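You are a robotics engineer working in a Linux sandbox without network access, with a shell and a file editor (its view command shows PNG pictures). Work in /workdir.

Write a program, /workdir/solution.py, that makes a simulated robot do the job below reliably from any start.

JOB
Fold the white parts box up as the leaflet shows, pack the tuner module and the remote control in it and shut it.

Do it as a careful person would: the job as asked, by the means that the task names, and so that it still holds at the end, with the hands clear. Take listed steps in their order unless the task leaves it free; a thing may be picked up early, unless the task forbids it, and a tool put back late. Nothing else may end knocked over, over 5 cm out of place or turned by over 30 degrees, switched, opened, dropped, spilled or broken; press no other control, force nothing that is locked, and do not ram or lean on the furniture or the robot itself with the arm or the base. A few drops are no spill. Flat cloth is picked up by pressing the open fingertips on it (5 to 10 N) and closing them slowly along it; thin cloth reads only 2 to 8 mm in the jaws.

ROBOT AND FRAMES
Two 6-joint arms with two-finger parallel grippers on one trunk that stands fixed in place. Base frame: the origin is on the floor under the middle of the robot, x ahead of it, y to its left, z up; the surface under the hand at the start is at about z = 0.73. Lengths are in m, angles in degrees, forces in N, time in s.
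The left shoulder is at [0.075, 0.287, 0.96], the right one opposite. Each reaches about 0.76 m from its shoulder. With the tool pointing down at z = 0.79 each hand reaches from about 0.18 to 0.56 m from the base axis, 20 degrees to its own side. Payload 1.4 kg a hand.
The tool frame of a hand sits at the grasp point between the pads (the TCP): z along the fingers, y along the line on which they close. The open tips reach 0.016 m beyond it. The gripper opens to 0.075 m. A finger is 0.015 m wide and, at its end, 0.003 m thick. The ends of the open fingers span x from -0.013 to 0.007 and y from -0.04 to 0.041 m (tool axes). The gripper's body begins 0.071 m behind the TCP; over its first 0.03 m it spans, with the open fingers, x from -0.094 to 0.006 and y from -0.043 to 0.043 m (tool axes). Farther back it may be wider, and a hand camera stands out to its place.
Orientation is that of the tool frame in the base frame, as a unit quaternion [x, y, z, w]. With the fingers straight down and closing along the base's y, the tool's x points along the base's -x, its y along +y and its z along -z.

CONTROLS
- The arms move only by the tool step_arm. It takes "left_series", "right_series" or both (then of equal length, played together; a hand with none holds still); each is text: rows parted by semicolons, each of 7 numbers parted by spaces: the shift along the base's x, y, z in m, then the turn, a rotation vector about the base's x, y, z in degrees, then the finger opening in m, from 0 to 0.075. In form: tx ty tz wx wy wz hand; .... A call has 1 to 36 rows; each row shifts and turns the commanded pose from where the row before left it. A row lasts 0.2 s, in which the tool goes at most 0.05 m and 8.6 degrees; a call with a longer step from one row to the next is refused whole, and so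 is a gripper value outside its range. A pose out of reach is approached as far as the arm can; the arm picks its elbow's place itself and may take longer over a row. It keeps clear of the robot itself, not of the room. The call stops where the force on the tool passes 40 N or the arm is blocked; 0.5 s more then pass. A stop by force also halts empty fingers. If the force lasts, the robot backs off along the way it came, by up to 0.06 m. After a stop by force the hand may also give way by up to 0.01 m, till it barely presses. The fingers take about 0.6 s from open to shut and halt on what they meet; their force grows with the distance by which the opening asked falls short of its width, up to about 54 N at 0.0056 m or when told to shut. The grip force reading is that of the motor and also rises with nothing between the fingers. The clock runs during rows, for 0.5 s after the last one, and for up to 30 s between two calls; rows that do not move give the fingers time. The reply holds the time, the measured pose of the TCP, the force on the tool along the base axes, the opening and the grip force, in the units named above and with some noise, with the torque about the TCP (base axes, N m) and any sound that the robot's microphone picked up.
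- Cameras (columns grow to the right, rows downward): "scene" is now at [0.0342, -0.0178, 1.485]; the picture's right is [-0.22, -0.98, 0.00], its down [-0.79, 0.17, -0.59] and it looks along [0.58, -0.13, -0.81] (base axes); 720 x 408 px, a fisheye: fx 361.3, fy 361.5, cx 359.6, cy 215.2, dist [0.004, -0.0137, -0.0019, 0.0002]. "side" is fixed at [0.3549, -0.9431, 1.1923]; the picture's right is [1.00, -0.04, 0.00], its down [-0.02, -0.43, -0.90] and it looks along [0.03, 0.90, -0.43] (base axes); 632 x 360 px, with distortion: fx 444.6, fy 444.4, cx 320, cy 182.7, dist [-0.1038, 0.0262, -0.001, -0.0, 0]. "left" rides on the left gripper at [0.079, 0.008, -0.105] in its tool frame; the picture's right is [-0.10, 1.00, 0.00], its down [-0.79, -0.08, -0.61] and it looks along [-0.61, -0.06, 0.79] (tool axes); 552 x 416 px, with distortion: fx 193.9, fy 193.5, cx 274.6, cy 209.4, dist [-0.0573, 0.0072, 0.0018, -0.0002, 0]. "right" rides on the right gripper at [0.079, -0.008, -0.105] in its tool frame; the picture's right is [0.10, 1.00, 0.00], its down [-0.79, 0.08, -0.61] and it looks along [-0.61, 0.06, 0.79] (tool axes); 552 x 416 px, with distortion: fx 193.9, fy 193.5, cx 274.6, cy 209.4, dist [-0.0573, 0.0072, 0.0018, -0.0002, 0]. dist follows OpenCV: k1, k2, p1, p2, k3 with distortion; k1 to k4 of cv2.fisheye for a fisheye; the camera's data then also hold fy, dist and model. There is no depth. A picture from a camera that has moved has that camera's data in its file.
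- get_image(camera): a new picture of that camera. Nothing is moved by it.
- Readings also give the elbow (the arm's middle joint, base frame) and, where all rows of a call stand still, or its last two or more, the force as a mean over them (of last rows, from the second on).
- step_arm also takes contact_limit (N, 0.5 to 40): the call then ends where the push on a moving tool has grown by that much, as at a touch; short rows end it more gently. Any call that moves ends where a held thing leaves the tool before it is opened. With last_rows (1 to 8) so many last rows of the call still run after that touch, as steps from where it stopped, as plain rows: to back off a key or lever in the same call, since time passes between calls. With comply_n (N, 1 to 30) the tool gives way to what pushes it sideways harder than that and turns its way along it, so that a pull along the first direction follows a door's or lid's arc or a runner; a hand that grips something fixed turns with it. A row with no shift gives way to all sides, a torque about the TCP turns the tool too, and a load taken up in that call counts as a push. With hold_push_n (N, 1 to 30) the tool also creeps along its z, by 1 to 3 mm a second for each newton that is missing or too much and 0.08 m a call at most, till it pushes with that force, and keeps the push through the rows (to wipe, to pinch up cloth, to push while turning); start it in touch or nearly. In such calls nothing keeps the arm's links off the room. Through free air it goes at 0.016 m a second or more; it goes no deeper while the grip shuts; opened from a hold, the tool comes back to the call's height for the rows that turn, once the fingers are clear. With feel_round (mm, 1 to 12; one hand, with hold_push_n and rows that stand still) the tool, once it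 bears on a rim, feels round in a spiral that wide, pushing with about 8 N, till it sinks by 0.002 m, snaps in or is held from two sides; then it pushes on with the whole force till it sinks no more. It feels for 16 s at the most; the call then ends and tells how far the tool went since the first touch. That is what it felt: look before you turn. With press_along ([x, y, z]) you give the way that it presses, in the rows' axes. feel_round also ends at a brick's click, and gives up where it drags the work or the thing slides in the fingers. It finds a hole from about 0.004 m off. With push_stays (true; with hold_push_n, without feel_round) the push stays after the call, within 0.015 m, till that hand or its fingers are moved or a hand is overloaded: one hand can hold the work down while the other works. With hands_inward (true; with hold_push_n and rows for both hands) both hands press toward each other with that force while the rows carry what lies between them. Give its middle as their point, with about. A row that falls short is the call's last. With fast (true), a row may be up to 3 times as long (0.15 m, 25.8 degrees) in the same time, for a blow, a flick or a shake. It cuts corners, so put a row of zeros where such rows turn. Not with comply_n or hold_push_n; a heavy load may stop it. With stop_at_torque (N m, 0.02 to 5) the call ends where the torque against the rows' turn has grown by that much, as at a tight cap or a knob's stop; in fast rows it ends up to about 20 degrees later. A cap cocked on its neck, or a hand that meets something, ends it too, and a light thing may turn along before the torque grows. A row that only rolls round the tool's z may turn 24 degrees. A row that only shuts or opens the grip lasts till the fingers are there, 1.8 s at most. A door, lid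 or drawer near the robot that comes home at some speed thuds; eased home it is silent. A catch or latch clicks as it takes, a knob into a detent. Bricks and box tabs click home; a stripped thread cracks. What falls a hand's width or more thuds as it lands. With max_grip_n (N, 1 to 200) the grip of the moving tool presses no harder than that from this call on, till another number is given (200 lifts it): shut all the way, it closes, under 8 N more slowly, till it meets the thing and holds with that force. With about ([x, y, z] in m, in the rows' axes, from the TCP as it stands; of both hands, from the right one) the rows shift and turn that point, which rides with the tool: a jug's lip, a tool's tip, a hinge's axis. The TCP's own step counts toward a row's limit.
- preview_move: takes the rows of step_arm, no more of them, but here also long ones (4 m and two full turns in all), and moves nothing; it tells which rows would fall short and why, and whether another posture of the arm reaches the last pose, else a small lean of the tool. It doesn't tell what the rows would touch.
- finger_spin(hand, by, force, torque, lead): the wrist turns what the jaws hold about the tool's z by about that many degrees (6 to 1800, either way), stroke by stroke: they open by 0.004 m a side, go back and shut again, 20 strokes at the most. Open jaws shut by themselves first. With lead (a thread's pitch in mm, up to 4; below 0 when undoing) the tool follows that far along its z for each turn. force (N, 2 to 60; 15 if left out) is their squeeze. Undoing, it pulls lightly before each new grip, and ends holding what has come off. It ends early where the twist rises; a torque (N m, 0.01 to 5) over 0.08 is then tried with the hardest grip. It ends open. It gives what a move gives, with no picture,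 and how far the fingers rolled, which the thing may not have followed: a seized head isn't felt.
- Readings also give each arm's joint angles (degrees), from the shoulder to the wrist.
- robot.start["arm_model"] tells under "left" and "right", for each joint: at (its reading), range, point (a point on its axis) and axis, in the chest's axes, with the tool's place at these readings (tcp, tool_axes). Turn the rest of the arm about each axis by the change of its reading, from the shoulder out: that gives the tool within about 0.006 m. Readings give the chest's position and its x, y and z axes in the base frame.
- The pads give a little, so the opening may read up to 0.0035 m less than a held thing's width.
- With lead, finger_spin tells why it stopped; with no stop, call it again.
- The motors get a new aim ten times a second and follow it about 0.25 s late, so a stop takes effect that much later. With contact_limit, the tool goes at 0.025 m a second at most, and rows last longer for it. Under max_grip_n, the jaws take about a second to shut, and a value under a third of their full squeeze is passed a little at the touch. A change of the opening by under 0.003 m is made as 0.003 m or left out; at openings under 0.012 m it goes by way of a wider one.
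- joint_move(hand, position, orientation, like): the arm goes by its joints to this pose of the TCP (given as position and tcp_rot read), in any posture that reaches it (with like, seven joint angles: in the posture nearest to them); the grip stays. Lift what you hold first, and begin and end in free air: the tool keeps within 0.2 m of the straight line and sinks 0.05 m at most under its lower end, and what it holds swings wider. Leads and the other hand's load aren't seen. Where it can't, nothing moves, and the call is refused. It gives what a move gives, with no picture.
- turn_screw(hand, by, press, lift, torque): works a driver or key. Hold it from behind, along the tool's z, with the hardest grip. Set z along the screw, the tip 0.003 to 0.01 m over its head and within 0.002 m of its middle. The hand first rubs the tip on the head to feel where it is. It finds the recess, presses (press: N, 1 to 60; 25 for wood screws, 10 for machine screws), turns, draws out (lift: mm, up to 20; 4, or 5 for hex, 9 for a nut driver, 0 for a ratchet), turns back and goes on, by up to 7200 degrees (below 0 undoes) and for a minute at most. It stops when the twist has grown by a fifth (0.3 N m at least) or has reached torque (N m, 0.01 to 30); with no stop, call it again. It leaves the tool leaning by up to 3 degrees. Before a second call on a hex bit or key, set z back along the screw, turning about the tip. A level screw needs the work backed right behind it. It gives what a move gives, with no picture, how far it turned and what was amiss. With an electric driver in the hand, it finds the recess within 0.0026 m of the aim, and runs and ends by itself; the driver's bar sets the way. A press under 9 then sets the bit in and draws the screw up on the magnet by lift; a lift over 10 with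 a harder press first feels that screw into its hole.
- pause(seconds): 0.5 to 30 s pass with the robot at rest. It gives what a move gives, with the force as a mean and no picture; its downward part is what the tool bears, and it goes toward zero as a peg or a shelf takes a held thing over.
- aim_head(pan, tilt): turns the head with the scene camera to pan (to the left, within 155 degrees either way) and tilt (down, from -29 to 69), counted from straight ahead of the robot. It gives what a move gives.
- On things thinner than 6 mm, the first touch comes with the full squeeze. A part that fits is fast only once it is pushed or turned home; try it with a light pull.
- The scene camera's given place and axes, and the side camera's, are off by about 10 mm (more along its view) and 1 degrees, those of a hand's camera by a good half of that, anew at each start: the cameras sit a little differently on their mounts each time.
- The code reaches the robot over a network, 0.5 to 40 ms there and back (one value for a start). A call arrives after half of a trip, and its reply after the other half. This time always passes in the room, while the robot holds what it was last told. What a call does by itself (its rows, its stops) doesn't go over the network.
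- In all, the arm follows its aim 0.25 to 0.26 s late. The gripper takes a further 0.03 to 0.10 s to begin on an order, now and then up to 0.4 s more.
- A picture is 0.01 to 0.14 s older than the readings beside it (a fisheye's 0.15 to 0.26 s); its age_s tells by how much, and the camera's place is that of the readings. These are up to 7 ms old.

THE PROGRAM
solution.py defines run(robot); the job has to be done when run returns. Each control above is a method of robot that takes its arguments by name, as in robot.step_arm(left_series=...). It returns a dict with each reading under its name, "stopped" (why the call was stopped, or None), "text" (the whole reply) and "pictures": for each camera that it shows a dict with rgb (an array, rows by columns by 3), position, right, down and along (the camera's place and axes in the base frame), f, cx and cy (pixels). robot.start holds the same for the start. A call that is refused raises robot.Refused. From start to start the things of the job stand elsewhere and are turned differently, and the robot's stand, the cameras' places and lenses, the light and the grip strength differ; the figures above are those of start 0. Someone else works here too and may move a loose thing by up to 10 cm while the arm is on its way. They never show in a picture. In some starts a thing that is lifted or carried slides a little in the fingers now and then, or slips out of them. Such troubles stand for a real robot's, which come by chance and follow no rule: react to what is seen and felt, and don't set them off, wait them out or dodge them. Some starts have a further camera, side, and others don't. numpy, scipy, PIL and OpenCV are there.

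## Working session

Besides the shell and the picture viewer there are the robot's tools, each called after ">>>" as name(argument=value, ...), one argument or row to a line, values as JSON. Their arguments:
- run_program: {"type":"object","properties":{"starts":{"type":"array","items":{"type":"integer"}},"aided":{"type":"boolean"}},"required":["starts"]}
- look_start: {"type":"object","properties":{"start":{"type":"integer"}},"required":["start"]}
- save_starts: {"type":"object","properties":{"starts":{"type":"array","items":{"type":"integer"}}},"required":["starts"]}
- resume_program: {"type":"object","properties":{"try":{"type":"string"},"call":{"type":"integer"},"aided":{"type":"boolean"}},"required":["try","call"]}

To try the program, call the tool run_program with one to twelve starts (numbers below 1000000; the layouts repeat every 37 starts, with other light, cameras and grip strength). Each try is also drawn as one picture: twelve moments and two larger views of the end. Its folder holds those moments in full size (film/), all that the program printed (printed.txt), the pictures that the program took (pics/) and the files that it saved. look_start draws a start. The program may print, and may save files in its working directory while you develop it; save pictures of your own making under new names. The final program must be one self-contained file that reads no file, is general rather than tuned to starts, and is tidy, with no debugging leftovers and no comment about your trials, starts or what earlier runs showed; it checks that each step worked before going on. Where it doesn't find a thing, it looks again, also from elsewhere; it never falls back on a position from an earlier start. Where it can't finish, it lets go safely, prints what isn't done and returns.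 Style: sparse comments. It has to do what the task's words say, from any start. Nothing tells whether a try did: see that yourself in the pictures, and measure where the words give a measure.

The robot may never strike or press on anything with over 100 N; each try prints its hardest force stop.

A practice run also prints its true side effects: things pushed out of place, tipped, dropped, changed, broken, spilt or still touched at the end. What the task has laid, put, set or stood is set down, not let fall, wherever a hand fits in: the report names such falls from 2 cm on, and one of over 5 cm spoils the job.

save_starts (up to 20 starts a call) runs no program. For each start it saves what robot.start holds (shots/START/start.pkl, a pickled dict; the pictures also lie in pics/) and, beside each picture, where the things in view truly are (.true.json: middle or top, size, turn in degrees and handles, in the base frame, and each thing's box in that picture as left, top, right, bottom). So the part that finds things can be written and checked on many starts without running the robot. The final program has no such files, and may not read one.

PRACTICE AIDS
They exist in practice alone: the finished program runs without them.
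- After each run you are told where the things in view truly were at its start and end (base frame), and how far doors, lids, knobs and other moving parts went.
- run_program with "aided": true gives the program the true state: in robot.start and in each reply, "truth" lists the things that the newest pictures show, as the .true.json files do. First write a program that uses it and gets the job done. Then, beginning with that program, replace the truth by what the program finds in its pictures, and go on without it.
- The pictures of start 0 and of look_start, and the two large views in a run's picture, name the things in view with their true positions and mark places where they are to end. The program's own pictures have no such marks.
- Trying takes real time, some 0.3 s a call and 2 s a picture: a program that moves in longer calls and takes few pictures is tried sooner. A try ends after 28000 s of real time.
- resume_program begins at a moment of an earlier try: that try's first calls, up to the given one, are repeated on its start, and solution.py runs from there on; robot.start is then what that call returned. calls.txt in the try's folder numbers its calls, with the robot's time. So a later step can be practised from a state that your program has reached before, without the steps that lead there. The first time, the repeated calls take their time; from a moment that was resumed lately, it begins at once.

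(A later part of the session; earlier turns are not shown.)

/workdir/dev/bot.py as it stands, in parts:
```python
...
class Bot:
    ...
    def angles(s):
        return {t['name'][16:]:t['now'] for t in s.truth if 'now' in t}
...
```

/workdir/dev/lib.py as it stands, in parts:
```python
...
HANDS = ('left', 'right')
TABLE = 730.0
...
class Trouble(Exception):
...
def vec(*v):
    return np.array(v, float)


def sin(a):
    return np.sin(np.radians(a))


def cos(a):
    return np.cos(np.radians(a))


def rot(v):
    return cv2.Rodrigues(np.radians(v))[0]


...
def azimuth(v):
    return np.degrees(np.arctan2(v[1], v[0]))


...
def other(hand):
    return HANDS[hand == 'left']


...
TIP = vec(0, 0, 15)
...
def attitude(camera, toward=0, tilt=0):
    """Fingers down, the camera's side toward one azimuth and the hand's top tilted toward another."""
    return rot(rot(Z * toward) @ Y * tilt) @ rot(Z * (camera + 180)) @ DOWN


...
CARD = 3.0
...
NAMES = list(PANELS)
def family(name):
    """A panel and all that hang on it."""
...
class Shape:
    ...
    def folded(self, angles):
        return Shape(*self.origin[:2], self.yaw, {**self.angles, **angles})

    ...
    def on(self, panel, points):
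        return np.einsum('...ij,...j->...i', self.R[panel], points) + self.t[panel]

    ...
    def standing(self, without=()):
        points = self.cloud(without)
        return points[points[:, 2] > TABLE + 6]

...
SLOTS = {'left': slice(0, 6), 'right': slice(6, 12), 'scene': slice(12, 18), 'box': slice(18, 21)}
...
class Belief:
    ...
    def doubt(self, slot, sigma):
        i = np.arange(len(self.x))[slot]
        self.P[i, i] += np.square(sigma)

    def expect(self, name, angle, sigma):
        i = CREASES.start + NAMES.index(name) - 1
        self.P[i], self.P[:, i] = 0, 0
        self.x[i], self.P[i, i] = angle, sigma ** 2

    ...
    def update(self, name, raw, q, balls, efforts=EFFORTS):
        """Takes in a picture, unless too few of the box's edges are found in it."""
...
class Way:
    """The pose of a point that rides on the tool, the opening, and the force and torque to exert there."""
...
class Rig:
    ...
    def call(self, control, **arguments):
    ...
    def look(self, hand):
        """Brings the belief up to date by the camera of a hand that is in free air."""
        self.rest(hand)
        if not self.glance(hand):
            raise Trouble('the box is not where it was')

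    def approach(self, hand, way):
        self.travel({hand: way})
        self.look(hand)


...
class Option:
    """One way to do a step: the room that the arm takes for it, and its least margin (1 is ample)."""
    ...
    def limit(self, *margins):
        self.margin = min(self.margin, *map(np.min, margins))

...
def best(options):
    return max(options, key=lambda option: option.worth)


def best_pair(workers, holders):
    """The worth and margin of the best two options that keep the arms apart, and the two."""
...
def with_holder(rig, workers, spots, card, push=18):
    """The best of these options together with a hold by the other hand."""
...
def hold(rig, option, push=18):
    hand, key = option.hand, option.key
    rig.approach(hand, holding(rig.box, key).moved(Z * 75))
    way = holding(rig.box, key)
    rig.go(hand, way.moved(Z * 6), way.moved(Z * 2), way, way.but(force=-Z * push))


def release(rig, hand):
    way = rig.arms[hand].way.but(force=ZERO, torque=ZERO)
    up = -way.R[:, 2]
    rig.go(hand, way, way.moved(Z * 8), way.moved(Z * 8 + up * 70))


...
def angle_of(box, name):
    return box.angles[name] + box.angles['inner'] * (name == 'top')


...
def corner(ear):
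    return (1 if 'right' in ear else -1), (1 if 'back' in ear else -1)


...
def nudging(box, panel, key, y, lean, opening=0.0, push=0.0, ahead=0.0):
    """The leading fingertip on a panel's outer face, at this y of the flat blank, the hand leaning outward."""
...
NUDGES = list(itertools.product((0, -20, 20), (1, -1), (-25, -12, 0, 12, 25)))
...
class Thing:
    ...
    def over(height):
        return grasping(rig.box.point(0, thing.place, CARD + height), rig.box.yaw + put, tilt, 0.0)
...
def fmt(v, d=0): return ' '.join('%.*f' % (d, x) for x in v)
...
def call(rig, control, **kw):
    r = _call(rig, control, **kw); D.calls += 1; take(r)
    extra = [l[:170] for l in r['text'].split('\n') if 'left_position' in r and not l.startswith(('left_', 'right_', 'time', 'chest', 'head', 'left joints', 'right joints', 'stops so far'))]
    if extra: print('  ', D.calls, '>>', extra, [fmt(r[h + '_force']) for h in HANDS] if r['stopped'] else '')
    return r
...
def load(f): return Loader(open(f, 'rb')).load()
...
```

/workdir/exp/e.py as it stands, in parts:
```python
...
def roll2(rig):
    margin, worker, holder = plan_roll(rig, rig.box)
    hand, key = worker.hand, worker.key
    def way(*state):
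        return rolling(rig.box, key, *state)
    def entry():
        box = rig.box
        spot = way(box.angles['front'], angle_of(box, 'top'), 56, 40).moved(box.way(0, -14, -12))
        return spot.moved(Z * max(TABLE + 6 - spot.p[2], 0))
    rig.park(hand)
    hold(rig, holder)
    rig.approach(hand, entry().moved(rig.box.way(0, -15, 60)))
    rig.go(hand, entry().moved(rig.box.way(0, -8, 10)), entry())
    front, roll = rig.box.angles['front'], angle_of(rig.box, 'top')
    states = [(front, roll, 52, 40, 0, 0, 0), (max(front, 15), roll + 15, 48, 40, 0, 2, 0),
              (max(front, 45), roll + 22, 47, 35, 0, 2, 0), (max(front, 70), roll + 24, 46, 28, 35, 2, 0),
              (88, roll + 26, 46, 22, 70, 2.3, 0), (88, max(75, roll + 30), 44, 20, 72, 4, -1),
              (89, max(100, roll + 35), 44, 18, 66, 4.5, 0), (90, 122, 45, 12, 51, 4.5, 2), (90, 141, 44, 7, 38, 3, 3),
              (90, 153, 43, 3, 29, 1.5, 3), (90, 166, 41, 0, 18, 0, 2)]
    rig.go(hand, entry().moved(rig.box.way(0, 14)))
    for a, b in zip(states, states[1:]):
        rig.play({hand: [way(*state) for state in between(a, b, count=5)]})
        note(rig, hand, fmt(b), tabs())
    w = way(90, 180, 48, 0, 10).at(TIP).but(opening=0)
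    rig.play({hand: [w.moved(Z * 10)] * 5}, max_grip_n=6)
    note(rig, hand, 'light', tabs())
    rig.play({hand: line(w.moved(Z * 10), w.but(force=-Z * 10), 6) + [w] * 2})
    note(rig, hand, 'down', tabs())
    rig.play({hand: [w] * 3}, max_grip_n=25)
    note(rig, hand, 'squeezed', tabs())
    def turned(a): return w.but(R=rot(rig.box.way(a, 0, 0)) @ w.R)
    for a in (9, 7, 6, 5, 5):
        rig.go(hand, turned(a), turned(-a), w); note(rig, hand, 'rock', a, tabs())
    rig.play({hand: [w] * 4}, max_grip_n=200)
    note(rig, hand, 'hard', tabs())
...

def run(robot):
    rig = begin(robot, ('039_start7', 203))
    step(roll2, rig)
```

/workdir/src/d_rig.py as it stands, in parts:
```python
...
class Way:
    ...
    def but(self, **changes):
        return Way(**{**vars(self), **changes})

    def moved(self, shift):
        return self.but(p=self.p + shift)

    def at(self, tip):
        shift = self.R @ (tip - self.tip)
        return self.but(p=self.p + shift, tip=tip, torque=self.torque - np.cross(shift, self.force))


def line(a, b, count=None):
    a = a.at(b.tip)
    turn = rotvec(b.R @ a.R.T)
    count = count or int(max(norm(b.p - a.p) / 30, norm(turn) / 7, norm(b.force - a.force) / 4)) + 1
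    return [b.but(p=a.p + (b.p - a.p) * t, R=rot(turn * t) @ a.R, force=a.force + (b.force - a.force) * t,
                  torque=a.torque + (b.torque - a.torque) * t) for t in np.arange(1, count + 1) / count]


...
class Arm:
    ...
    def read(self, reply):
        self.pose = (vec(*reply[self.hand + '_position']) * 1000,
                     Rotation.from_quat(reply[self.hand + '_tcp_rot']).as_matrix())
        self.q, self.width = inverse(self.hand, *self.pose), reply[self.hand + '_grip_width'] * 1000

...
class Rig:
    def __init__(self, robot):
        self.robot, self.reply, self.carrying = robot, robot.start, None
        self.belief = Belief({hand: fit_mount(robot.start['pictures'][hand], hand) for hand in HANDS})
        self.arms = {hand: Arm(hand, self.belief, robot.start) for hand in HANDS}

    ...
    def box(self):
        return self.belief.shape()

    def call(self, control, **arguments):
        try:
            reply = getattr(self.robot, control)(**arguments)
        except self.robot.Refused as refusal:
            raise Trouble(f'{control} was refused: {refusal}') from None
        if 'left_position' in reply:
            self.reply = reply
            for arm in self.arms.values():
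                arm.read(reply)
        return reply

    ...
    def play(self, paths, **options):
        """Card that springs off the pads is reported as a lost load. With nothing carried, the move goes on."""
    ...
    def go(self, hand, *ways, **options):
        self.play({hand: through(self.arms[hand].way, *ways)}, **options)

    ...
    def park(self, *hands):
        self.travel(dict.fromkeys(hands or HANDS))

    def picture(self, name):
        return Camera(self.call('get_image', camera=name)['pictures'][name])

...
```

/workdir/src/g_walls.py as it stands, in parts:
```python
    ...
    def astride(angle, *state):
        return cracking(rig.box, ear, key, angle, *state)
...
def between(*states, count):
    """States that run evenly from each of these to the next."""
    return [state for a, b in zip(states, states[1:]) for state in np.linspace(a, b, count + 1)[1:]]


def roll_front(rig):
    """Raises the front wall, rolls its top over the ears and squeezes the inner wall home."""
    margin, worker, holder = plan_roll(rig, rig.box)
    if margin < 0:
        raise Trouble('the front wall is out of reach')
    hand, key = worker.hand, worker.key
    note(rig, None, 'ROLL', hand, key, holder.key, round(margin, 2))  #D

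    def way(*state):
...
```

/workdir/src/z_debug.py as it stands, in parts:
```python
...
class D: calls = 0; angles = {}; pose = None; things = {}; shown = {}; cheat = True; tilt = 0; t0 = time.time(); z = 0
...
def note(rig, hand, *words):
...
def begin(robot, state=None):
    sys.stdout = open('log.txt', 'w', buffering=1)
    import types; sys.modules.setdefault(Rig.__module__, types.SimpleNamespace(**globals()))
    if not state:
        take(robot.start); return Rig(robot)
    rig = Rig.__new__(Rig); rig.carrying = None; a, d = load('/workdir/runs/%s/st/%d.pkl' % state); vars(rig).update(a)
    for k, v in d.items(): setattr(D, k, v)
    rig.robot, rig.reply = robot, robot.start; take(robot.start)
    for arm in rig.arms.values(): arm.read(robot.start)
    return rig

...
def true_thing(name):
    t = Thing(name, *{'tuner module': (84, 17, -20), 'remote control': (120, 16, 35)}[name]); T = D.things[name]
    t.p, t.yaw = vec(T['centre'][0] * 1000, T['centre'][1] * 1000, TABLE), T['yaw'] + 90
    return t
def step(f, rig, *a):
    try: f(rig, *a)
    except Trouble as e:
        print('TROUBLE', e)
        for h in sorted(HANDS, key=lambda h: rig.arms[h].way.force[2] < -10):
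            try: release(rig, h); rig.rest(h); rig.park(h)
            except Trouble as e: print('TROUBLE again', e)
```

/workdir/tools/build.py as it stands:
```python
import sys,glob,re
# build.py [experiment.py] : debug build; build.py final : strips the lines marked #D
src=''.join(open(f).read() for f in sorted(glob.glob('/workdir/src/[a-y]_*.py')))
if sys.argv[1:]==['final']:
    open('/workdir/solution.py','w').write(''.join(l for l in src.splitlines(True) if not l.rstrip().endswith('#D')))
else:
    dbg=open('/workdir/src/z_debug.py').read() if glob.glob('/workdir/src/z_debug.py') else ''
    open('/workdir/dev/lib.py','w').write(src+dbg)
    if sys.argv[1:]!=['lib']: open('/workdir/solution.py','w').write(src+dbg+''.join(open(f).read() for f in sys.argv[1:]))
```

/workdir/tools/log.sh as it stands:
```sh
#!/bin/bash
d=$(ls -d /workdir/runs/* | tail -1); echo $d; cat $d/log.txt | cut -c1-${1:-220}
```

>>> resume_program(
  try="039_start7",
  call=203,
  aided=true,
)

```text
start 7: the program ran to its end; ended at 511 s after 41 calls; force stops 0; side effects: parts box is still touched; picture: runs/045_start7/film.png
truly, at the start (base frame, m): white parts box middle [0.389, 0.016, 0.731], turned 176.0 degrees; tuner module middle [0.52, 0.301, 0.738], turned 4.0 degrees; white parts box inside top [0.389, 0.014, 0.733], turned 176.0 degrees; remote control middle [0.381, -0.438, 0.738], turned 114.0 degrees; white parts box right front ear middle [0.271, 0.122, 0.731], turned to -0.0 degrees (shut 90.0, open 0.0); white parts box front wall middle [0.396, 0.116, 0.731], turned to -0.0 degrees (shut 90.0, open 0.0); white parts box right side middle [0.263, 0.025, 0.731], turned to -0.0 degrees (shut 90.0, open 0.0); white parts box wall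 top middle [0.398, 0.149, 0.731], turned to -0.0 degrees (shut 90.0, open 0.0); white parts box inner wall middle [0.401, 0.181, 0.731], turned to -0.0 degrees (shut 90.0, open 0.0); white parts box right lid wing middle [0.261, -0.175, 0.731], turned to 0.0 degrees (shut 90.0, open 0.0); white parts box right back ear middle [0.257, -0.072, 0.731], turned to 0.0 degrees (shut 90.0, open 0.0); white parts box lid middle [0.375, -0.18, 0.731], turned to -0.0 degrees (shut 90.0, open 0.0); white parts box back wall middle [0.381, -0.085, 0.731], turned to -0.0 degrees (shut 90.0, open 0.0); white parts box lid flap middle [0.368, -0.27, 0.731], turned to -0.0 degrees (shut 90.0, open 0.0); white parts box left front ear middle [0.521, 0.104, 0.731], turned to -0.0 degrees (shut 90.0, open 0.0); white parts box left side middle [0.514, 0.007, 0.731], turned to 0.0 degrees (shut 90.0, open 0.0)
truly, at the end (base frame, m): white parts box middle [0.389, 0.013, 0.731], turned 177.0 degrees; tuner module middle [0.52, 0.301, 0.738], turned 4.0 degrees; white parts box inside top [0.389, 0.012, 0.733], turned 177.0 degrees; remote control middle [0.381, -0.438, 0.738], turned 114.0 degrees; white parts box wall top middle [0.393, 0.082, 0.79], turned to 81.5 degrees (shut 90.0, open 0.0); white parts box back wall middle [0.384, -0.087, 0.731], turned to 0.1 degrees (shut 90.0, open 0.0); white parts box left back ear middle [0.453, -0.06, 0.761], turned to 86.3 degrees (shut 90.0, open 0.0); white parts box inner wall middle [0.392, 0.078, 0.762], turned to 97.7 degrees (shut 90.0, open 0.0); white parts box front wall middle [0.393, 0.085, 0.761], turned to 89.6 degrees (shut 90.0, open 0.0); white parts box right back ear middle [0.318, -0.053, 0.761], turned to 86.0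 degrees (shut 90.0, open 0.0); white parts box left front ear middle [0.46, 0.078, 0.761], turned to 89.6 degrees (shut 90.0, open 0.0); white parts box left side middle [0.486, 0.008, 0.761], turned to 88.9 degrees (shut 90.0, open 0.0); white parts box right side middle [0.292, 0.018, 0.761], turned to 89.7 degrees (shut 90.0, open 0.0); white parts box right front ear middle [0.325, 0.085, 0.761], turned to 89.6 degrees (shut 90.0, open 0.0); white parts box lid middle [0.379, -0.183, 0.732], turned to -0.1 degrees (shut 90.0, open 0.0); white parts box left lid wing middle [0.492, -0.192, 0.732], turned to 0.1 degrees (shut 90.0, open 0.0)
truly, parts that move: white parts box right front ear turns from 90 (shut) to 0 (open) degrees: -0 at the start, -0 to 90.9 on the way, 89.6 at the end; white parts box front wall turns from 90 (shut) to 0 (open) degrees: -0 at the start, -0 to 90.4 on the way, 89.6 at the end; white parts box right side turns from 90 (shut) to 0 (open) degrees: -0 at the start, -0 to 90.1 on the way, 89.7 at the end; white parts box wall top turns from 90 (shut) to 0 (open) degrees: -0 at the start, -0 to 97.3 on the way, 81.5 at the end; white parts box inner wall turns from 90 (shut) to 0 (open) degrees: -0 at the start, -0 to 109.1 on the way, 97.7 at the end; white parts box right lid wing turns from 90 (shut) to 0 (open) degrees: 0 at the start, 0 to 0.1 on the way, 0.1 at the end; white parts box right back ear turns from 90 (shut) to 0 (open) degrees: 0 at the start, 0 to 86.1 on the way, 86 at the end; white parts box lid turns from 90 (shut) to 0 (open) degrees: -0 at the start, -0.1 to -0 on the way, -0.1 at the end
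```

```bash
cd /workdir; tools/log.sh 240 | sed 's/np.float64//g' | tail -n +9
```

```text
   220 >> ['stopped in row 5 (left hand): the held thing left the tool; the commanded pose is now the measured one'] ['1 -1 1', '0 0 1']
222 90 141 44 7 38 3 3 tab -22.0 19.7 | l tip -18 -33 36 err 2 4 7 F -0 1 -7 g 36.7 | top 97 inner 35
223 90 153 43 3 29 2 3 tab -32.4 10.0 | l tip -18 -40 32 err 2 4 9 F -0 2 -5 g 28.1 | front 89 inner 48
224 90 166 41 0 18 0 2 tab -46.8 2.7 | l tip -18 -49 30 err 2 4 9 F -0 2 -4 g 19.1 | inner 64
225 light tab -46.7 2.8 | l tip -20 -63 29 err 0 6 8 F -0 -1 -6 g 19.4 |
226 down tab -46.7 2.8 | l tip -20 -63 28 err -0 7 16 F -1 -1 -8 g 19.6 |
227 squeezed tab -47.4 2.8 | l tip -20 -63 28 err 0 6 16 F -1 -1 -8 g 18.9 | top 94 inner 68
228 rock 9 tab -56.0 2.7 | l tip -20 -65 30 err 0 4 18 F -1 0 -6 g 14.2 | top 77 inner 93
229 rock 7 tab -66.7 2.5 | l tip -20 -67 29 err -0 2 17 F -1 0 -6 g 8.8 | top 71 inner 109
230 rock 6 tab -66.7 1.8 | l tip -20 -67 28 err -0 2 17 F -1 0 -6 g 9.0 | top 77 inner 103
   231 >> ['heard: click, click'] 
231 rock 5 tab -66.6 1.5 | l tip -21 -67 28 err -1 3 16 F -1 0 -5 g 9.0 | top 80 inner 100
232 rock 5 tab -66.6 1.5 | l tip -20 -67 27 err -0 2 16 F -1 0 -6 g 9.0 |
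233 hard tab -66.7 1.5 | l tip -20 -68 27 err -0 2 15 F -1 0 -8 g 8.7 |
234 rock tab -66.8 1.3 | l tip -19 -66 27 err 1 4 15 F -0 -1 -6 g 9.5 | front 90
235 grip 20 tab -66.7 1.3 | l tip -19 -66 26 err 1 4 15 F -0 -1 -9 g 9.9 |
236 grip 10 tab -66.7 1.3 | l tip -19 -66 26 err 1 4 15 F -0 -1 -9 g 10.5 |
237 grip 5 tab -66.7 1.3 | l tip -19 -66 26 err 1 3 15 F -0 -1 -8 g 10.9 |
238 open tab -65.4 1.3 | l tip -20 -71 79 err 0 -1 -3 F -0 0 4 g 29.9 | inner 98
241 top 8 tab -65.4 1.3 | l tip -21 -68 60 err -1 -1 -2 F 0 0 -7 g 0.0 |
242 top 16 tab -65.4 1.3 | l tip -21 -69 59 err -1 -2 -3 F 0 0 -13 g 0.0 |
243 top 26 tab -65.4 1.3 | l tip -20 -68 58 err -0 -1 -4 F -0 0 -22 g 0.0 |
244 off tab -65.4 1.3 | l tip -20 -70 88 err -0 -3 -4 F -0 0 5 g 0.0 |
```

```bash
cd /workdir; python3 - <<'E'
s=open('src/g_walls.py').read()
a=s.index("    states = [(front, roll, 52, 40, 0, 0, 0)"); b=s.index("    rig.park(hand)\n    release(rig, holder.hand)", a)
s=s[:a]+'''    states = [(front, roll, 52, 40, 0, 0, 0), (max(front, 15), roll + 15, 48, 40, 0, 2, 0),
              (max(front, 45), roll + 22, 47, 35, 0, 2, 0), (max(front, 70), roll + 24, 46, 28, 35, 2, 0),
              (88, roll + 26, 46, 22, 70, 2.3, 0), (88, max(75, roll + 30), 44, 20, 72, 4, -1),
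              (89, max(100, roll + 35), 44, 18, 66, 4.5, 0), (90, 122, 45, 12, 51, 4.5, 2), (90, 141, 44, 7, 38, 3, 3),
              (90, 153, 43, 3, 29, 1.5, 3), (90, 166, 41, 0, 18, 0, 2)]
    rig.go(hand, entry().moved(rig.box.way(0, 14)))
    rig.play({hand: [way(*state) for state in between(*states, count=5)]})
    note(rig, hand, 'rolled')  #D
    locked = rock_home(rig, hand, way(90, 180, 42, 0, 10).at(TIP))
    for name, angle in (('front', 90), ('top', 82), ('inner', 98), ('right side', 89), ('left side', 89),
                        ('right front ear', 90), ('left front ear', 90)):
        rig.belief.expect(name, angle, 1)
'''+s[b:]
s=s.replace('''def roll_front(rig):''','''def rock_home(rig, hand, astride):
    """The tabs jam on the floor under a plain squeeze. Rocking the grip walks them to their slots."""
    def rocked(lean):
        return astride.but(R=rot(rig.box.way(lean, 0)) @ astride.R, opening=0.0, force=-Z * 4)
    rig.heard = ''
    rig.play({hand: [rocked(0)] * 4}, max_grip_n=25)
    for k in range(12):
        lean = 9 if rig.arms[hand].width > 15 else 7
        rig.go(hand, rocked(lean), rocked(-lean), rocked(0), max_grip_n=25 if k < 7 else 40)
        note(rig, hand, 'rocked')  #D
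        if 'click' in rig.heard:
            break
    rig.go(hand, rocked(-6), rocked(0))
    free = astride.but(opening=30.0)
    rig.play({hand: [free] * 3 + line(free, free.moved(Z * 70), 4)}, max_grip_n=200)
    note(rig, hand, 'open')  #D
    return 'click' in rig.heard


def roll_front(rig):''')
open('src/g_walls.py','w').write(s)
s=open('src/d_rig.py').read()
s=s.replace("self.robot, self.reply, self.carrying = robot, robot.start, None","self.robot, self.reply, self.carrying, self.heard = robot, robot.start, None, ''")
s=s.replace("""            self.reply = reply
""","""            self.reply = reply
            self.heard += ''.join(re.findall('heard:.*', reply['text']))
""")
open('src/d_rig.py','w').write(s)
s=open('src/z_debug.py').read()
s=s.replace("rig.carrying = None;","rig.carrying = None; rig.heard = '';")
open('src/z_debug.py','w').write(s)
open('exp/e.py','w').write('''def run(robot):
    rig = begin(robot, ('039_start7', 203))
    step(roll_front, rig)
    rig.park(); rig.picture('scene')
    if D.angles['top'] + D.angles['inner'] < 160: return
    for n in ('right wing', 'left wing', 'flap'): step(fold, rig, n, 55, 90); step(press_over, rig, n)
    rig.park(); rig.picture('scene')
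    for n in ('remote control', 'tuner module'): step(pack, rig, true_thing(n))
    rig.park(); rig.picture('scene')
    step(shut_lid, rig, [(x, -12, 20) for x in (0, -25, 25)])
''')
E
python3 tools/build.py exp/e.py
```

```text
(no output)
```

>>> resume_program(
  try="039_start7",
  call=203,
  aided=true,
)

```text
start 7: the program ran to its end; ended at 842 s after 213 calls; force stops 0; side effects: none; picture: runs/046_start7/film.png
truly, at the start (base frame, m): white parts box middle [0.389, 0.016, 0.731], turned 176.0 degrees; tuner module middle [0.52, 0.301, 0.738], turned 4.0 degrees; white parts box inside top [0.389, 0.014, 0.733], turned 176.0 degrees; remote control middle [0.381, -0.438, 0.738], turned 114.0 degrees; white parts box right front ear middle [0.271, 0.122, 0.731], turned to -0.0 degrees (shut 90.0, open 0.0); white parts box front wall middle [0.396, 0.116, 0.731], turned to -0.0 degrees (shut 90.0, open 0.0); white parts box right side middle [0.263, 0.025, 0.731], turned to -0.0 degrees (shut 90.0, open 0.0); white parts box wall top middle [0.398, 0.149, 0.731], turned to -0.0 degrees (shut 90.0, open 0.0); white parts box inner wall middle [0.401, 0.181, 0.731], turned to -0.0 degrees (shut 90.0, open 0.0); white parts box right lid wing middle [0.261, -0.175, 0.731], turned to 0.0 degrees (shut 90.0, open 0.0); white parts box right back ear middle [0.257, -0.072, 0.731], turned to 0.0 degrees (shut 90.0, open 0.0); white parts box lid middle [0.375, -0.18, 0.731], turned to -0.0 degrees (shut 90.0, open 0.0); white parts box back wall middle [0.381, -0.085, 0.731], turned to -0.0 degrees (shut 90.0, open 0.0); white parts box lid flap middle [0.368, -0.27, 0.731], turned to -0.0 degrees (shut 90.0, open 0.0);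 white parts box left front ear middle [0.521, 0.104, 0.731], turned to -0.0 degrees (shut 90.0, open 0.0); white parts box left side middle [0.514, 0.007, 0.731], turned to 0.0 degrees (shut 90.0, open 0.0)
truly, at the end (base frame, m): white parts box middle [0.39, 0.019, 0.731], turned 176.0 degrees; tuner module middle [0.382, 0.039, 0.741], turned 86.0 degrees; white parts box inside top [0.39, 0.018, 0.733], turned 176.0 degrees; remote control middle [0.39, -0.018, 0.741], turned 86.0 degrees; white parts box lid flap middle [0.372, -0.237, 0.756], turned to 103.0 degrees (shut 90.0, open 0.0); white parts box right lid wing middle [0.288, -0.174, 0.754], turned to 99.4 degrees (shut 90.0, open 0.0); white parts box lid middle [0.376, -0.176, 0.732], turned to -1.7 degrees (shut 90.0, open 0.0); white parts box left lid wing middle [0.464, -0.186, 0.754], turned to 100.6 degrees (shut 90.0, open 0.0); white parts box right front ear middle [0.328, 0.092, 0.761], turned to 89.6 degrees (shut 90.0, open 0.0); white parts box wall top middle [0.395, 0.088, 0.79], turned to 79.7 degrees (shut 90.0, open 0.0); green magnet ring middle [0.288, -0.586, 0.745], turned -78.0 degrees; white parts box front wall middle [0.395, 0.091, 0.761], turned to 89.6 degrees (shut 90.0, open 0.0); spacer ring middle [0.388, -0.585, 0.745], turned -90.0 degrees; white parts box inner wall middle [0.395, 0.084, 0.762], turned to 99.5 degrees (shut 90.0, open 0.0); white parts box back wall middle [0.383, -0.081, 0.732], turned to 1.2 degrees (shut 90.0, open 0.0); white parts box right back ear middle [0.318, -0.046, 0.761], turned to 85.8 degrees (shut 90.0, open 0.0)
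truly, parts that move: white parts box right front ear turns from 90 (shut) to 0 (open) degrees: -0 at the start, -0 to 89.6 on the way, 89.6 at the end; white parts box front wall turns from 90 (shut) to 0 (open) degrees: -0 at the start, -0 to 89.9 on the way, 89.6 at the end; white parts box right side turns from 90 (shut) to 0 (open) degrees: -0 at the start, -0 to 90 on the way, 89.6 at the end; white parts box wall top turns from 90 (shut) to 0 (open) degrees: -0 at the start, -0 to 95.8 on the way, 79.7 at the end; white parts box inner wall turns from 90 (shut) to 0 (open) degrees: -0 at the start, -0 to 108.1 on the way, 99.5 at the end; white parts box right lid wing turns from 90 (shut) to 0 (open) degrees: 0 at the start, 0 to 167.6 on the way, 99.4 at the end; white parts box right back ear turns from 90 (shut) to 0 (open) degrees: 0 at the start, 0 to 86.1 on the way, 85.8 at the end; white parts box lid turns from 90 (shut) to 0 (open) degrees: -0 at the start, -1.7 to 12.2 on the way, -1.7 at the end
```

```bash
cd /workdir; tools/log.sh 200 | sed 's/np.float64//g'
```

```text
/workdir/runs/046_start7
203 ROLL left (-20, 1, 0) ((0, 35, 3.0), (-90.0), 25, 45) 1 |
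211 entry | l tip -19 -206 7 err 1 -0 1 F -0 2 -2 g 0.0 |
214 rolled | l tip -19 -50 31 err 1 4 10 F -0 2 -5 g 18.7 | RFear 90 front 89 top 96 inner 65 LFear 90 Lside 90
216 rocked | l tip -20 -66 31 err -0 4 14 F -1 0 -9 g 12.9 | top 74 inner 98
217 rocked | l tip -20 -68 30 err -0 2 13 F -1 0 -9 g 8.8 | top 72 inner 108 Lside 88
   218 >> ['heard: click, click'] 
218 rocked | l tip -20 -67 29 err -0 2 12 F -1 0 -9 g 9.1 | top 80 inner 101
220 open | l tip -20 -71 86 err -0 -1 -2 F -1 -0 3 g 30.2 |
224 FOLD right wing right [0, 1, 0] 0.71 |
234 pinch from 0 inset 19 top 61 end 59 wait 0.0 | r tip 74 213 74 err 1 0 -1 F 1 -1 5 g 74.9 | Rwing 27
243 pinch from 27 inset 23 top 150 end 15 wait 0.0 | r tip 31 213 73 err 2 -0 -2 F 0 0 0 g 74.7 | Rwing 60
245 PRESS right wing right [10, 90, -10, -25] (((0.0), 100, 3.0), (130.0), 10, 0) 1 |
255 pressed | r tip 54 226 9 err -0 3 -3 F -1 -2 -4 g 0.0 | Rwing 168
256 up | r tip 114 224 83 err 0 1 0 F -0 2 3 g 0.0 | Rwing 100
260 FOLD left wing right [0, 1, 0] 1.2 |
271 pinch from 0 inset 19 top 60 end 59 wait 0.0 | r tip -73 214 74 err -0 1 -1 F -0 1 3 g 75.0 | Lwing 23
280 pinch from 23 inset 22 top 89 end 49 wait 0.0 | r tip -69 213 74 err 1 0 -1 F -0 1 4 g 74.7 | Lwing 39
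289 pinch from 40 inset 28 top 150 end 18 wait 0.0 | r tip -24 214 74 err -0 1 -1 F 0 -1 -1 g 75.0 | Lwing 69
291 PRESS left wing right [0, -90, 5, 0] (((60.0), 150, 3.0), (130.0), 10, 90) 1 |
301 pressed | r tip -54 215 8 err 0 2 -4 F 1 -1 -5 g 0.0 | Lwing 169
302 up | r tip -108 213 79 err 2 0 -3 F -0 1 4 g 0.0 | Lwing 101
306 FOLD flap right [-40, -1, 0] 1.2 |
317 pinch from 0 inset 19 top 61 end 59 wait 0.0 | r tip 40 243 74 err 0 0 -1 F -1 1 4 g 74.5 | flap 26
326 pinch from 26 inset 23 top 150 end 15 wait 0.0 | r tip 41 201 74 err 1 1 -1 F 0 -1 -1 g 75.0 | flap 41 | box moved 1 7 -1 tilt 0
335 pinch from 42 inset 30 top 150 end 19 wait 0.0 | r tip 40 192 73 err 0 -1 -2 F 0 0 1 g 74.5 | flap 67
337 PRESS flap right [-40, 45, 5, 0] ((0, 145, 3.0), (90.0), 25, 45) 1 |
347 pressed | r tip 38 227 6 err -2 3 1 F 1 -3 -14 g 0.0 | flap 172
348 up | r tip 40 280 83 err -0 -0 1 F -0 1 3 g 0.0 | flap 103
354 PACK remote control right (0, 0, 0) 1.2 |
360 grasped | r tip -16 455 5 err 2 0 -1 F -0 -0 0 g 41.5 |
365 put | r tip 1 35 6 err 1 -0 -3 F 0 -0 -6 g 41.5 | LBear 84
366 free {'name': 'remote control', 'centre': [0.39, -0.018, 0.741], 'size': [0.042, 0.12, 0.016], 'yaw': 86.0, 'tilt': 0, 'foot_top_z': [0.733, 0.749]} | r tip 1 37 87 err 1 2 -2 F -1 0 4 g 48.5 | LB
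367 PACK tuner module left (0, 0, 15) 1.2 |
374 grasped | l tip -117 -289 6 err -1 1 -0 F 0 0 0 g 41.3 |
   378 VISION left True 0.68 -1.5 -0.7 0.8 {'LBear': '86/79'}
379 put | l tip 4 -20 10 err 4 0 1 F -1 0 -8 g 41.3 |
380 free {'name': 'tuner module', 'centre': [0.382, 0.039, 0.741], 'size': [0.042, 0.084, 0.017], 'yaw': 86.0, 'tilt': 0, 'foot_top_z': [0.733, 0.75]} | l tip -1 -22 88 err -1 -2 -1 F 0 -0 3 g 49.4 |
383 LID right (0, 1, 12) ((25, -12, 20), (90.0), 25, 90) 0.43 |
392 lifted | r tip 3 226 108 err 3 2 1 F -0 -1 3 g 2.1 | lid 12 back 19 flap 96
396 let go | r tip 1 297 70 err 0 0 0 F -0 0 0 g 0.0 | lid -2 back 1 flap 101
398 25 11 118 40 0 2 | r tip -0 217 99 err -0 -4 5 F 0 -1 -0 g 0.0 | flap 103
399 60 13 115 32 0 2 | r tip 0 131 164 err 0 -5 3 F 0 -1 -1 g 0.0 |
400 90 16 115 25 0 2 | r tip 1 34 172 err 1 -8 1 F 0 -0 -1 g 0.0 |
401 90 28 115 20 0 2 | r tip 1 9 161 err 1 -10 -0 F 0 -0 -1 g 0.0 |
404 holder gone | r tip 1 9 162 err 1 -10 -0 F 0 0 -0 g 0.0 |
405 90 42 105 16 0 2 | r tip 2 -5 136 err 2 -7 -3 F 0 -0 -1 g 0.0 |
407 90 55 98 12 0 2 | r tip 3 -12 111 err 3 -4 -6 F 0 0 0 g 0.0 |
409 90 75 92 5 0 3 | r tip 4 -16 75 err 4 1 -9 F 0 0 -0 g 0.0 |
411 90 90 90 0 0 8 | r tip 10 -5 36 err 10 13 -25 F -0 0 -1 g 0.0 |
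414 released | r tip 14 -18 136 err -0 0 -2 F 0 -0 2 g 0.0 |
```

```bash
cd /workdir; cat > src/i_lid.py <<'E'


# ---------------------------------------------------------------- the lid

def lifting(box, key, back, lid, opening=0.0, push=0.0):
    """The flap between the fingers."""
    (place, side, pitch), flap = key, box.angles['flap']
    camera = azimuth(box.way(side, 0))
    R = rot(box.way(flap - 90 + 0.4 * (back + lid), 0)) @ attitude(camera, camera, pitch)
    box = box.folded({'back': back, 'lid': lid, 'flap': flap - 0.6 * (back + lid)})
    return Way(box.on(NAMES.index('flap'), vec(place, 287, CARD / 2)), R, TIP, opening, Z * push)


def shutting(box, key, back, lid, reach, *state):
    return nudging(box.folded({'back': back, 'lid': lid}), 'lid', key, 129.7 + reach, *state)


def plan_lid(rig, box, spots):
    states = [(12, 2, 150, 40), (30, 8, 116, 40), (68, 12, 85, 38), (90, 25, 85, 22)]
    swept = np.concatenate([box.standing(family('front')), box.folded({'back': 90, 'lid': 25}).standing(family('front'))])
    workers, empty = [], np.zeros((0, 3))
    for hand in HANDS:
        for key in NUDGES:
            ways = [lifting(box, key, 0, 0, 40), lifting(box, key, 42, 6, 0, 1)] + [shutting(box, key, *state) for state in states]
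            option = Option(rig, hand, key, ways, empty, abs(key[0]) / 100 + abs(key[2]) / 60)
            option.limit(Option(rig, hand, key, [shutting(box, key, 90, 90, 115, 0, 0, 12)], empty).margin)
            workers.append(option)
    return with_holder(rig, workers, spots, swept, 12)


def shut_lid(rig, spots):
    """Lifts the lid by its flap, gets a finger under it and sweeps it over."""
    margin, worker, holder = plan_lid(rig, rig.box, spots)
    if margin < 0:
        raise Trouble('the lid is out of reach')
    hand, key = worker.hand, worker.key
    note(rig, None, 'LID', hand, key, holder.key, round(margin, 2))  #D
    rig.park(hand)
    hold(rig, holder, 12)

    def flap(*state):
        return lifting(rig.box, key, *state)

    def way(*state):
        return shutting(rig.box, key, *state)

    def entry():
        spot = way(rig.box.angles['back'], rig.box.angles['lid'], 133, 40).moved(rig.box.way(0, 14, -16))
        return spot.moved(Z * max(TABLE + 6 - spot.p[2], 0))
    rig.approach(hand, flap(0, 0, 40).moved(Z * 60))
    rig.go(hand, flap(0, 0, 40))
    rig.play({hand: [flap(0, 0)] * 4 + [flap(42 * t, 6 * t, 0, 1) for t in np.linspace(0, 1, 12)] + [flap(42, 6, 0, 1)] * 8})
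    note(rig, hand, 'lifted')  #D
    free = flap(16, 2, 45)
    rig.play({hand: line(flap(42, 6), flap(16, 2), 7) + [free] * 3 + line(free, free.moved(Z * 50))})
    rig.belief.expect('back', 17, 8)
    rig.belief.expect('lid', 1, 4)
    rig.go(hand, entry().moved(rig.box.way(0, 25, 110)), entry().moved(rig.box.way(0, 25, 50)))
    rig.look(hand)
    note(rig, hand, 'let go')  #D
    rig.go(hand, entry().moved(rig.box.way(0, 8, 10)), entry(), entry().moved(rig.box.way(0, -22)))
    back, lid = rig.box.angles['back'], rig.box.angles['lid']
    states = [(back, lid, 122, 40, 0, 0), (max(back, 30), 8, 116, 40, 0, 0.5), (60, 10, 112, 40, 0, 0.5), (68, 12, 80, 38, 0, 0.5),
              (82, 18, 78, 30, 0, 1), (90, 25, 82, 22, 0, 1)]
    for a, b in zip(states, states[1:]):
        rig.play({hand: [way(*state) for state in between(a, b, count=5)]})
        note(rig, hand, fmt(b))  #D
    rig.picture('scene')  #D
    release(rig, holder.hand)
    rig.go(holder.hand, rig.arms[holder.hand].way.moved(rig.box.way(0, -70, 20)))
    note(rig, hand, 'holder gone')  #D
    states = [states[-1], (90, 42, 86, 16, 0, 1), (90, 55, 90, 12, 0, 1), (90, 67, 94, 8, 0, 1.5), (90, 80, 98, 4, 0, 2), (90, 90, 102, 0, 0, 3),
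              (90, 90, 104, 0, 0, 10)]
    for a, b in zip(states, states[1:]):
        rig.play({hand: [way(*state) for state in between(a, b, count=4)]})
        note(rig, hand, fmt(b))  #D
        if b[1] in (55, 80): rig.picture('scene')  #D
    rig.call('pause', seconds=10)
    note(rig, hand, 'waited')  #D
    for lid in (90, 86, 80, 70, 50):
        rig.go(hand, way(90, lid, 104, 0), way(90, lid, 104, 0), way(90, lid, 104, 0))
        note(rig, hand, 'back to', lid)  #D
    release(rig, hand)
    note(rig, hand, 'released')  #D
    rig.belief.expect('back', 89, 3)
    rig.belief.expect('lid', 88, 7)
    rig.park()
    rig.picture('scene')  #D
E
sed -n '378,384p' runs/046_start7/calls.txt; ls runs/046_start7/st | grep '^38'
cat > /tmp/t.py <<'E'
import sys; sys.path.insert(0,'/workdir/dev')
from lib import *
rig = Rig.__new__(Rig); a, d = load('/workdir/runs/046_start7/st/382.pkl'); vars(rig).update(a)
m,w,h=plan_lid(rig,rig.box,[(x, -12, 20) for x in (0, -25, 25)]); print(m,w.hand,w.key,w.margin,h.key,h.margin)
E
python3 tools/build.py lib; python3 /tmp/t.py
```

```text
378 770.0 s get_image
379 772.2 s step_arm
380 774.4 s step_arm
381 774.4 s get_image
382 777.0 s step_arm
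383 777.0 s get_image
384 780.8 s step_arm
380.pkl
382.pkl
384.pkl
385.pkl
387.pkl
388.pkl
389.pkl
0.9578046488806174 right (0, 1, 12) 1.2 ((25, -12, 20), np.float64(90.0), 25, 90) 0.9578046488806174
```

```bash
cd /workdir; cat > exp/e.py <<'E'
def run(robot):
    rig = begin(robot, ('046_start7', 382))
    step(shut_lid, rig, [(x, -12, 20) for x in (0, -25, 25)])
E
python3 tools/build.py exp/e.py
```

```text
(no output)
```

>>> resume_program(
  try="046_start7",
  call=382,
  aided=true,
)

```text
start 7: the program ran to its end; ended at 830 s after 37 calls; force stops 0; side effects: none; picture: runs/047_start7/film.png
truly, at the start (base frame, m): white parts box middle [0.389, 0.016, 0.731], turned 176.0 degrees; tuner module middle [0.52, 0.301, 0.738], turned 4.0 degrees; white parts box inside top [0.389, 0.014, 0.733], turned 176.0 degrees; remote control middle [0.381, -0.438, 0.738], turned 114.0 degrees; white parts box right front ear middle [0.271, 0.122, 0.731], turned to -0.0 degrees (shut 90.0, open 0.0); white parts box front wall middle [0.396, 0.116, 0.731], turned to -0.0 degrees (shut 90.0, open 0.0); white parts box right side middle [0.263, 0.025, 0.731], turned to -0.0 degrees (shut 90.0, open 0.0); white parts box wall top middle [0.398, 0.149, 0.731], turned to -0.0 degrees (shut 90.0, open 0.0); white parts box inner wall middle [0.401, 0.181, 0.731], turned to -0.0 degrees (shut 90.0, open 0.0); white parts box right lid wing middle [0.261, -0.175, 0.731], turned to 0.0 degrees (shut 90.0, open 0.0); white parts box right back ear middle [0.257, -0.072, 0.731], turned to 0.0 degrees (shut 90.0, open 0.0); white parts box lid middle [0.375, -0.18, 0.731], turned to -0.0 degrees (shut 90.0, open 0.0); white parts box back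 wall middle [0.381, -0.085, 0.731], turned to -0.0 degrees (shut 90.0, open 0.0); white parts box lid flap middle [0.368, -0.27, 0.731], turned to -0.0 degrees (shut 90.0, open 0.0); white parts box left front ear middle [0.521, 0.104, 0.731], turned to -0.0 degrees (shut 90.0, open 0.0); white parts box left side middle [0.514, 0.007, 0.731], turned to 0.0 degrees (shut 90.0, open 0.0)
truly, at the end (base frame, m): white parts box middle [0.39, 0.153, 0.731], turned 178.0 degrees; tuner module middle [0.381, 0.162, 0.741], turned 89.0 degrees; white parts box inside top [0.39, 0.151, 0.733], turned 178.0 degrees; remote control middle [0.393, 0.12, 0.741], turned 89.0 degrees; white parts box wall top middle [0.392, 0.221, 0.79], turned to 79.7 degrees (shut 90.0, open 0.0); white parts box right front ear middle [0.325, 0.223, 0.76], turned to 89.6 degrees (shut 90.0, open 0.0); white parts box front wall middle [0.392, 0.224, 0.761], turned to 89.6 degrees (shut 90.0, open 0.0); white parts box inner wall middle [0.392, 0.217, 0.762], turned to 99.5 degrees (shut 90.0, open 0.0); white parts box right side middle [0.294, 0.156, 0.761], turned to 90.2 degrees (shut 90.0, open 0.0); white parts box left front ear middle [0.46, 0.219, 0.761], turned to 89.6 degrees (shut 90.0, open 0.0); white parts box right back ear middle [0.321, 0.085, 0.76], turned to 86.2 degrees (shut 90.0, open 0.0); green magnet ring middle [0.288, -0.586, 0.745], turned -78.0 degrees; white parts box left side middle [0.487, 0.149, 0.761], turned to 88.7 degrees (shut 90.0, open 0.0); spacer ring middle [0.388, -0.585, 0.745], turned -90.0 degrees; white parts box lid flap middle [0.384, -0.029, 0.863], turned to 95.3 degrees (shut 90.0, open 0.0); white parts box left back ear middle [0.455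, 0.08, 0.761], turned to 86.5 degrees (shut 90.0, open 0.0)
truly, parts that move: white parts box right front ear turns from 90 (shut) to 0 (open) degrees: -0 at the start, -0 to 89.6 on the way, 89.6 at the end; white parts box front wall turns from 90 (shut) to 0 (open) degrees: -0 at the start, -0 to 89.9 on the way, 89.6 at the end; white parts box right side turns from 90 (shut) to 0 (open) degrees: -0 at the start, -0 to 90.2 on the way, 90.2 at the end; white parts box wall top turns from 90 (shut) to 0 (open) degrees: -0 at the start, -0 to 95.8 on the way, 79.7 at the end; white parts box inner wall turns from 90 (shut) to 0 (open) degrees: -0 at the start, -0 to 108.1 on the way, 99.5 at the end; white parts box right lid wing turns from 90 (shut) to 0 (open) degrees: 0 at the start, 0 to 167.6 on the way, 99.5 at the end; white parts box right back ear turns from 90 (shut) to 0 (open) degrees: 0 at the start, 0 to 113 on the way, 86.2 at the end; white parts box lid turns from 90 (shut) to 0 (open) degrees: -0 at the start, -0.1 to 87.6 on the way, 74.1 at the end
```

```bash
cd /workdir; tools/log.sh 200 | sed 's/np.float64//g'
```

```text
/workdir/runs/047_start7
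382 LID right (0, 1, 12) ((25, -12, 20), (90.0), 25, 90) 0.96 |
391 lifted | r tip 1 187 156 err 1 -3 -4 F -0 0 3 g 2.1 | lid 33 back 23 flap 66
   395 VISION right True 0.68 -0.0 0.5 0.4 {'lid': '3/12', 'back': '10/5', 'flap': '103/87'}
395 let go | r tip 2 290 91 err 0 0 0 F -0 0 0 g 0.0 | lid 12 back 5 flap 87
397 30 8 116 40 0 0 | r tip 1 214 101 err 1 0 -0 F -0 -1 0 g 0.0 | lid 25 back 19
398 60 10 112 40 0 0 | r tip 0 144 153 err 0 3 -4 F -0 -2 -0 g 0.0 | lid 55 back 25
399 68 12 80 38 0 0 | r tip 0 109 134 err 0 0 0 F -0 -2 -2 g 0.0 | lid 74 back 22
400 82 18 78 30 0 1 | r tip 0 74 136 err 0 7 0 F -0 -4 -4 g 0.0 | RBear 113 lid 82 back 30
401 90 25 82 22 0 1 | r tip 0 71 135 err 0 32 0 F -0 -9 -8 g 0.0 | Rwing 102
404 holder gone | r tip 1 42 134 err 1 3 -0 F 0 -2 -0 g 0.0 | Rwing 100 RBear 86 lid 63 back 19 LBear 86 | box moved -1 96 3 tilt 0
405 90 42 86 16 0 1 | r tip 1 17 122 err 1 2 -3 F 0 -0 -0 g 0.0 | lid 75
406 90 55 90 12 0 1 | r tip 1 2 110 err 1 4 -2 F 0 -1 -1 g 0.0 | lid 84
408 90 67 94 8 0 2 | r tip 2 -11 94 err 2 3 -4 F 0 -1 -1 g 0.0 | lid 82 | box moved 0 21 0 tilt 0
409 90 80 98 4 0 2 | r tip 2 -21 74 err 2 4 -5 F 0 -0 -1 g 0.0 | lid 86 LBear 89 | box moved 1 11 0 tilt 0
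411 90 90 102 0 0 3 | r tip 2 -24 73 err 2 7 12 F -1 -2 -9 g 0.0 | RBear 102 back 21 flap 95 LBear 102
   412 >> ['right hand out of reach, approached as far as the arm can: row 1 (row 1: the arm would meet the other arm; short by 0.008 m and 1.0 degrees)'] 
TROUBLE a move was cut short: out of reach
```

```bash
cd /workdir; cat > src/i_lid.py <<'E'


# ---------------------------------------------------------------- the lid

def lifting(box, key, slope, opening=0.0, off=0.0):
    """A wing between the fingers, with the lid raised to this slope."""
    wing, slant, side, _ = key
    box, k, s = box.folded({'back': 0.8 * slope, 'lid': 0.2 * slope}), NAMES.index(wing), corner(wing)[0]
    z = box.R[k] @ (-s * cos(slant), -sin(slant), 0)
    x = box.R[k] @ (-s * sin(slant), cos(slant), 0) * side
    return Way(box.on(k, vec(s * 117, 202, CARD / 2)) - z * off, np.c_[x, np.cross(z, x), z], TIP, opening)


def plan_lift(rig, box):
    options, card = [], box.standing(family('back'))
    for hand, *key in itertools.product(HANDS, ('right wing', 'left wing'), (15, 30, 45), (1, -1), (90, 75, 60)):
        ways = [lifting(box, key, 0, 30, 50), lifting(box, key, key[3] / 2), lifting(box, key, key[3])]
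        option = Option(rig, hand, key, ways, card, (90 - key[3]) / 40)
        option.limit(Option(rig, hand, key, [lifting(box, key, 0, 30)], box.standing([key[0]])).margin)
        options.append(option)
    return best(options)


def lift_lid(rig):
    """Raises the lid by a wing, which keeps it straight, so that the back wall's crease gives."""
    option = plan_lift(rig, rig.box)
    if option.margin < 0:
        raise Trouble('the lid is out of reach')
    hand, key, top = option.hand, option.key, option.key[3]
    note(rig, None, 'LIFT', hand, key, round(option.margin, 2))  #D

    def way(*state):
        return lifting(rig.box, key, *state)
    rig.park(other(hand))
    rig.approach(hand, way(angle_of(rig.box, 'lid'), 30, 70))
    slope = angle_of(rig.box, 'lid')
    rig.go(hand, way(slope, 30, 35), way(slope, 30))
    rig.play({hand: [way(slope)] * 3 + [way(a) for a in np.linspace(slope, top, 20)]})
    note(rig, hand, 'lifted')  #D
    rig.call('pause', seconds=4)
    rest = 0.42 * top
    rig.play({hand: [way(a) for a in np.linspace(top, rest, 11)] + [way(rest, 30)] * 3 + line(way(rest, 30), way(rest, 30, 70), 4)})
    note(rig, hand, 'let go')  #D
    rig.belief.doubt(SLOTS['box'], (6, 6, 3))
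    rig.belief.expect('back', 0.9 * rest, 8)
    rig.belief.expect('lid', 0.1 * rest, 4)
    rig.look(hand)


def shutting(box, key, back, lid, reach, lean, push=0.0):
    return nudging(box.folded({'back': back, 'lid': lid}), 'lid', key, 129.7 + reach, lean, 0.0, push)


def stopping(box, key, off=0.0):
    """Shut fingers at the outside of the front wall."""
    return nudging(box, 'front', key, -119, 32).moved(box.way(0, -off))


def plan_lid(rig, box):
    states = [(20, 4, 150, 42), (30, 4, 103, 42), (68, 28, 108, 25), (90, 65, 116, 18), (90, 90, 112, 15, 8)]
    empty = np.zeros((0, 3))
    found = [(-np.inf, -9, None, None)]
    for hand in HANDS:
        workers = [Option(rig, hand, key, [shutting(box, key, *state) for state in states], empty, abs(key[2]) / 60)
                   for key in NUDGES if key[0] == 0]
        stops = [Option(rig, other(hand), key, [stopping(box, key)], empty, abs(key[0]) / 50 + abs(key[2]) / 60) for key in NUDGES]
        found.append(best_pair(workers, stops))
    return max(found, key=lambda f: f[0])[1:]


def shut_lid(rig):
    """Sweeps the lid over. The finger drags toward its edge, which brings the back wall up before the wings come down."""
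    margin, worker, stop = plan_lid(rig, rig.box)
    if margin < 0:
        raise Trouble('the lid is out of reach')
    hand, key = worker.hand, worker.key
    note(rig, None, 'LID', hand, key, stop.key, round(margin, 2))  #D

    def way(*state):
        return shutting(rig.box, key, *state)

    def entry(reach):
        return way(rig.box.angles['back'] - 10, rig.box.angles['lid'], reach, 42)
    rig.park(hand)
    rig.approach(stop.hand, stopping(rig.box, stop.key, 15).moved(Z * 50))
    rig.go(stop.hand, stopping(rig.box, stop.key, 10), stopping(rig.box, stop.key, 3), stopping(rig.box, stop.key))
    rig.approach(hand, entry(165).moved(Z * 40))
    rig.go(hand, entry(150), entry(103))
    note(rig, hand, 'under')  #D
    back, lid = rig.box.angles['back'], rig.box.angles['lid']
    states = [(back - 10, lid, 103, 42, 0), (max(back, 45), max(lid, 5), 103, 42, 0.5), (max(back, 56), max(lid, 15), 105, 36, 0.5),
              (68, max(lid, 28), 108, 25, 0.7), (80, max(lid, 35), 111, 22, 0.7), (90, max(lid, 42), 114, 20, 1), (90, 55, 115, 19, 1),
              (90, 65, 116, 18, 1), (90, 78, 116, 16, 1.5), (90, 90, 116, 15, 2), (90, 90, 116, 15, 8)]
    for a, b in zip(states, states[1:]):
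        rig.play({hand: [way(*state) for state in between(a, b, count=4)]})
        note(rig, hand, fmt(b))  #D
        if b[1] in (55, 78): rig.picture('scene')  #D
    rig.call('pause', seconds=10)
    note(rig, hand, 'waited')  #D
    for lid in (90, 86, 80, 70, 55):
        rig.go(hand, way(90, lid, 116, 15), way(90, lid, 116, 15), way(90, lid, 116, 15))
        note(rig, hand, 'back to', lid)  #D
    release(rig, hand)
    note(rig, hand, 'released')  #D
    rig.belief.expect('back', 89, 3)
    rig.belief.expect('lid', 88, 7)
    rig.park()
    rig.picture('scene')  #D
E
python3 - <<'E'
s=open('/workdir/src/f_fold.py').read()
s=s.replace("""    return box.angles[name] + box.angles['inner'] * (name == 'top')""","""    return box.angles[name] + box.angles['inner'] * (name == 'top') + box.angles['back'] * (name == 'lid')""")
open('/workdir/src/f_fold.py','w').write(s)
E
cat > /tmp/t.py <<'E'
import sys; sys.path.insert(0,'/workdir/dev')
from lib import *
rig = Rig.__new__(Rig); a, d = load('/workdir/runs/046_start7/st/382.pkl'); vars(rig).update(a)
o=plan_lift(rig,rig.box); print(o.hand,o.key,o.margin)
m,w,h=plan_lid(rig,rig.box); print(m,w.hand,w.key,w.margin,h.key,h.margin)
E
python3 tools/build.py lib; python3 /tmp/t.py
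cat > exp/e.py <<'E'
def run(robot):
    rig = begin(robot, ('046_start7', 382))
    step(lift_lid, rig)
    step(shut_lid, rig)
E
python3 tools/build.py exp/e.py
```

```text
right ['left wing', 45, 1, 60] 0.6825724388819264
1 right (0, 1, 12) 1.2 (0, 1, 0) 1.2
```

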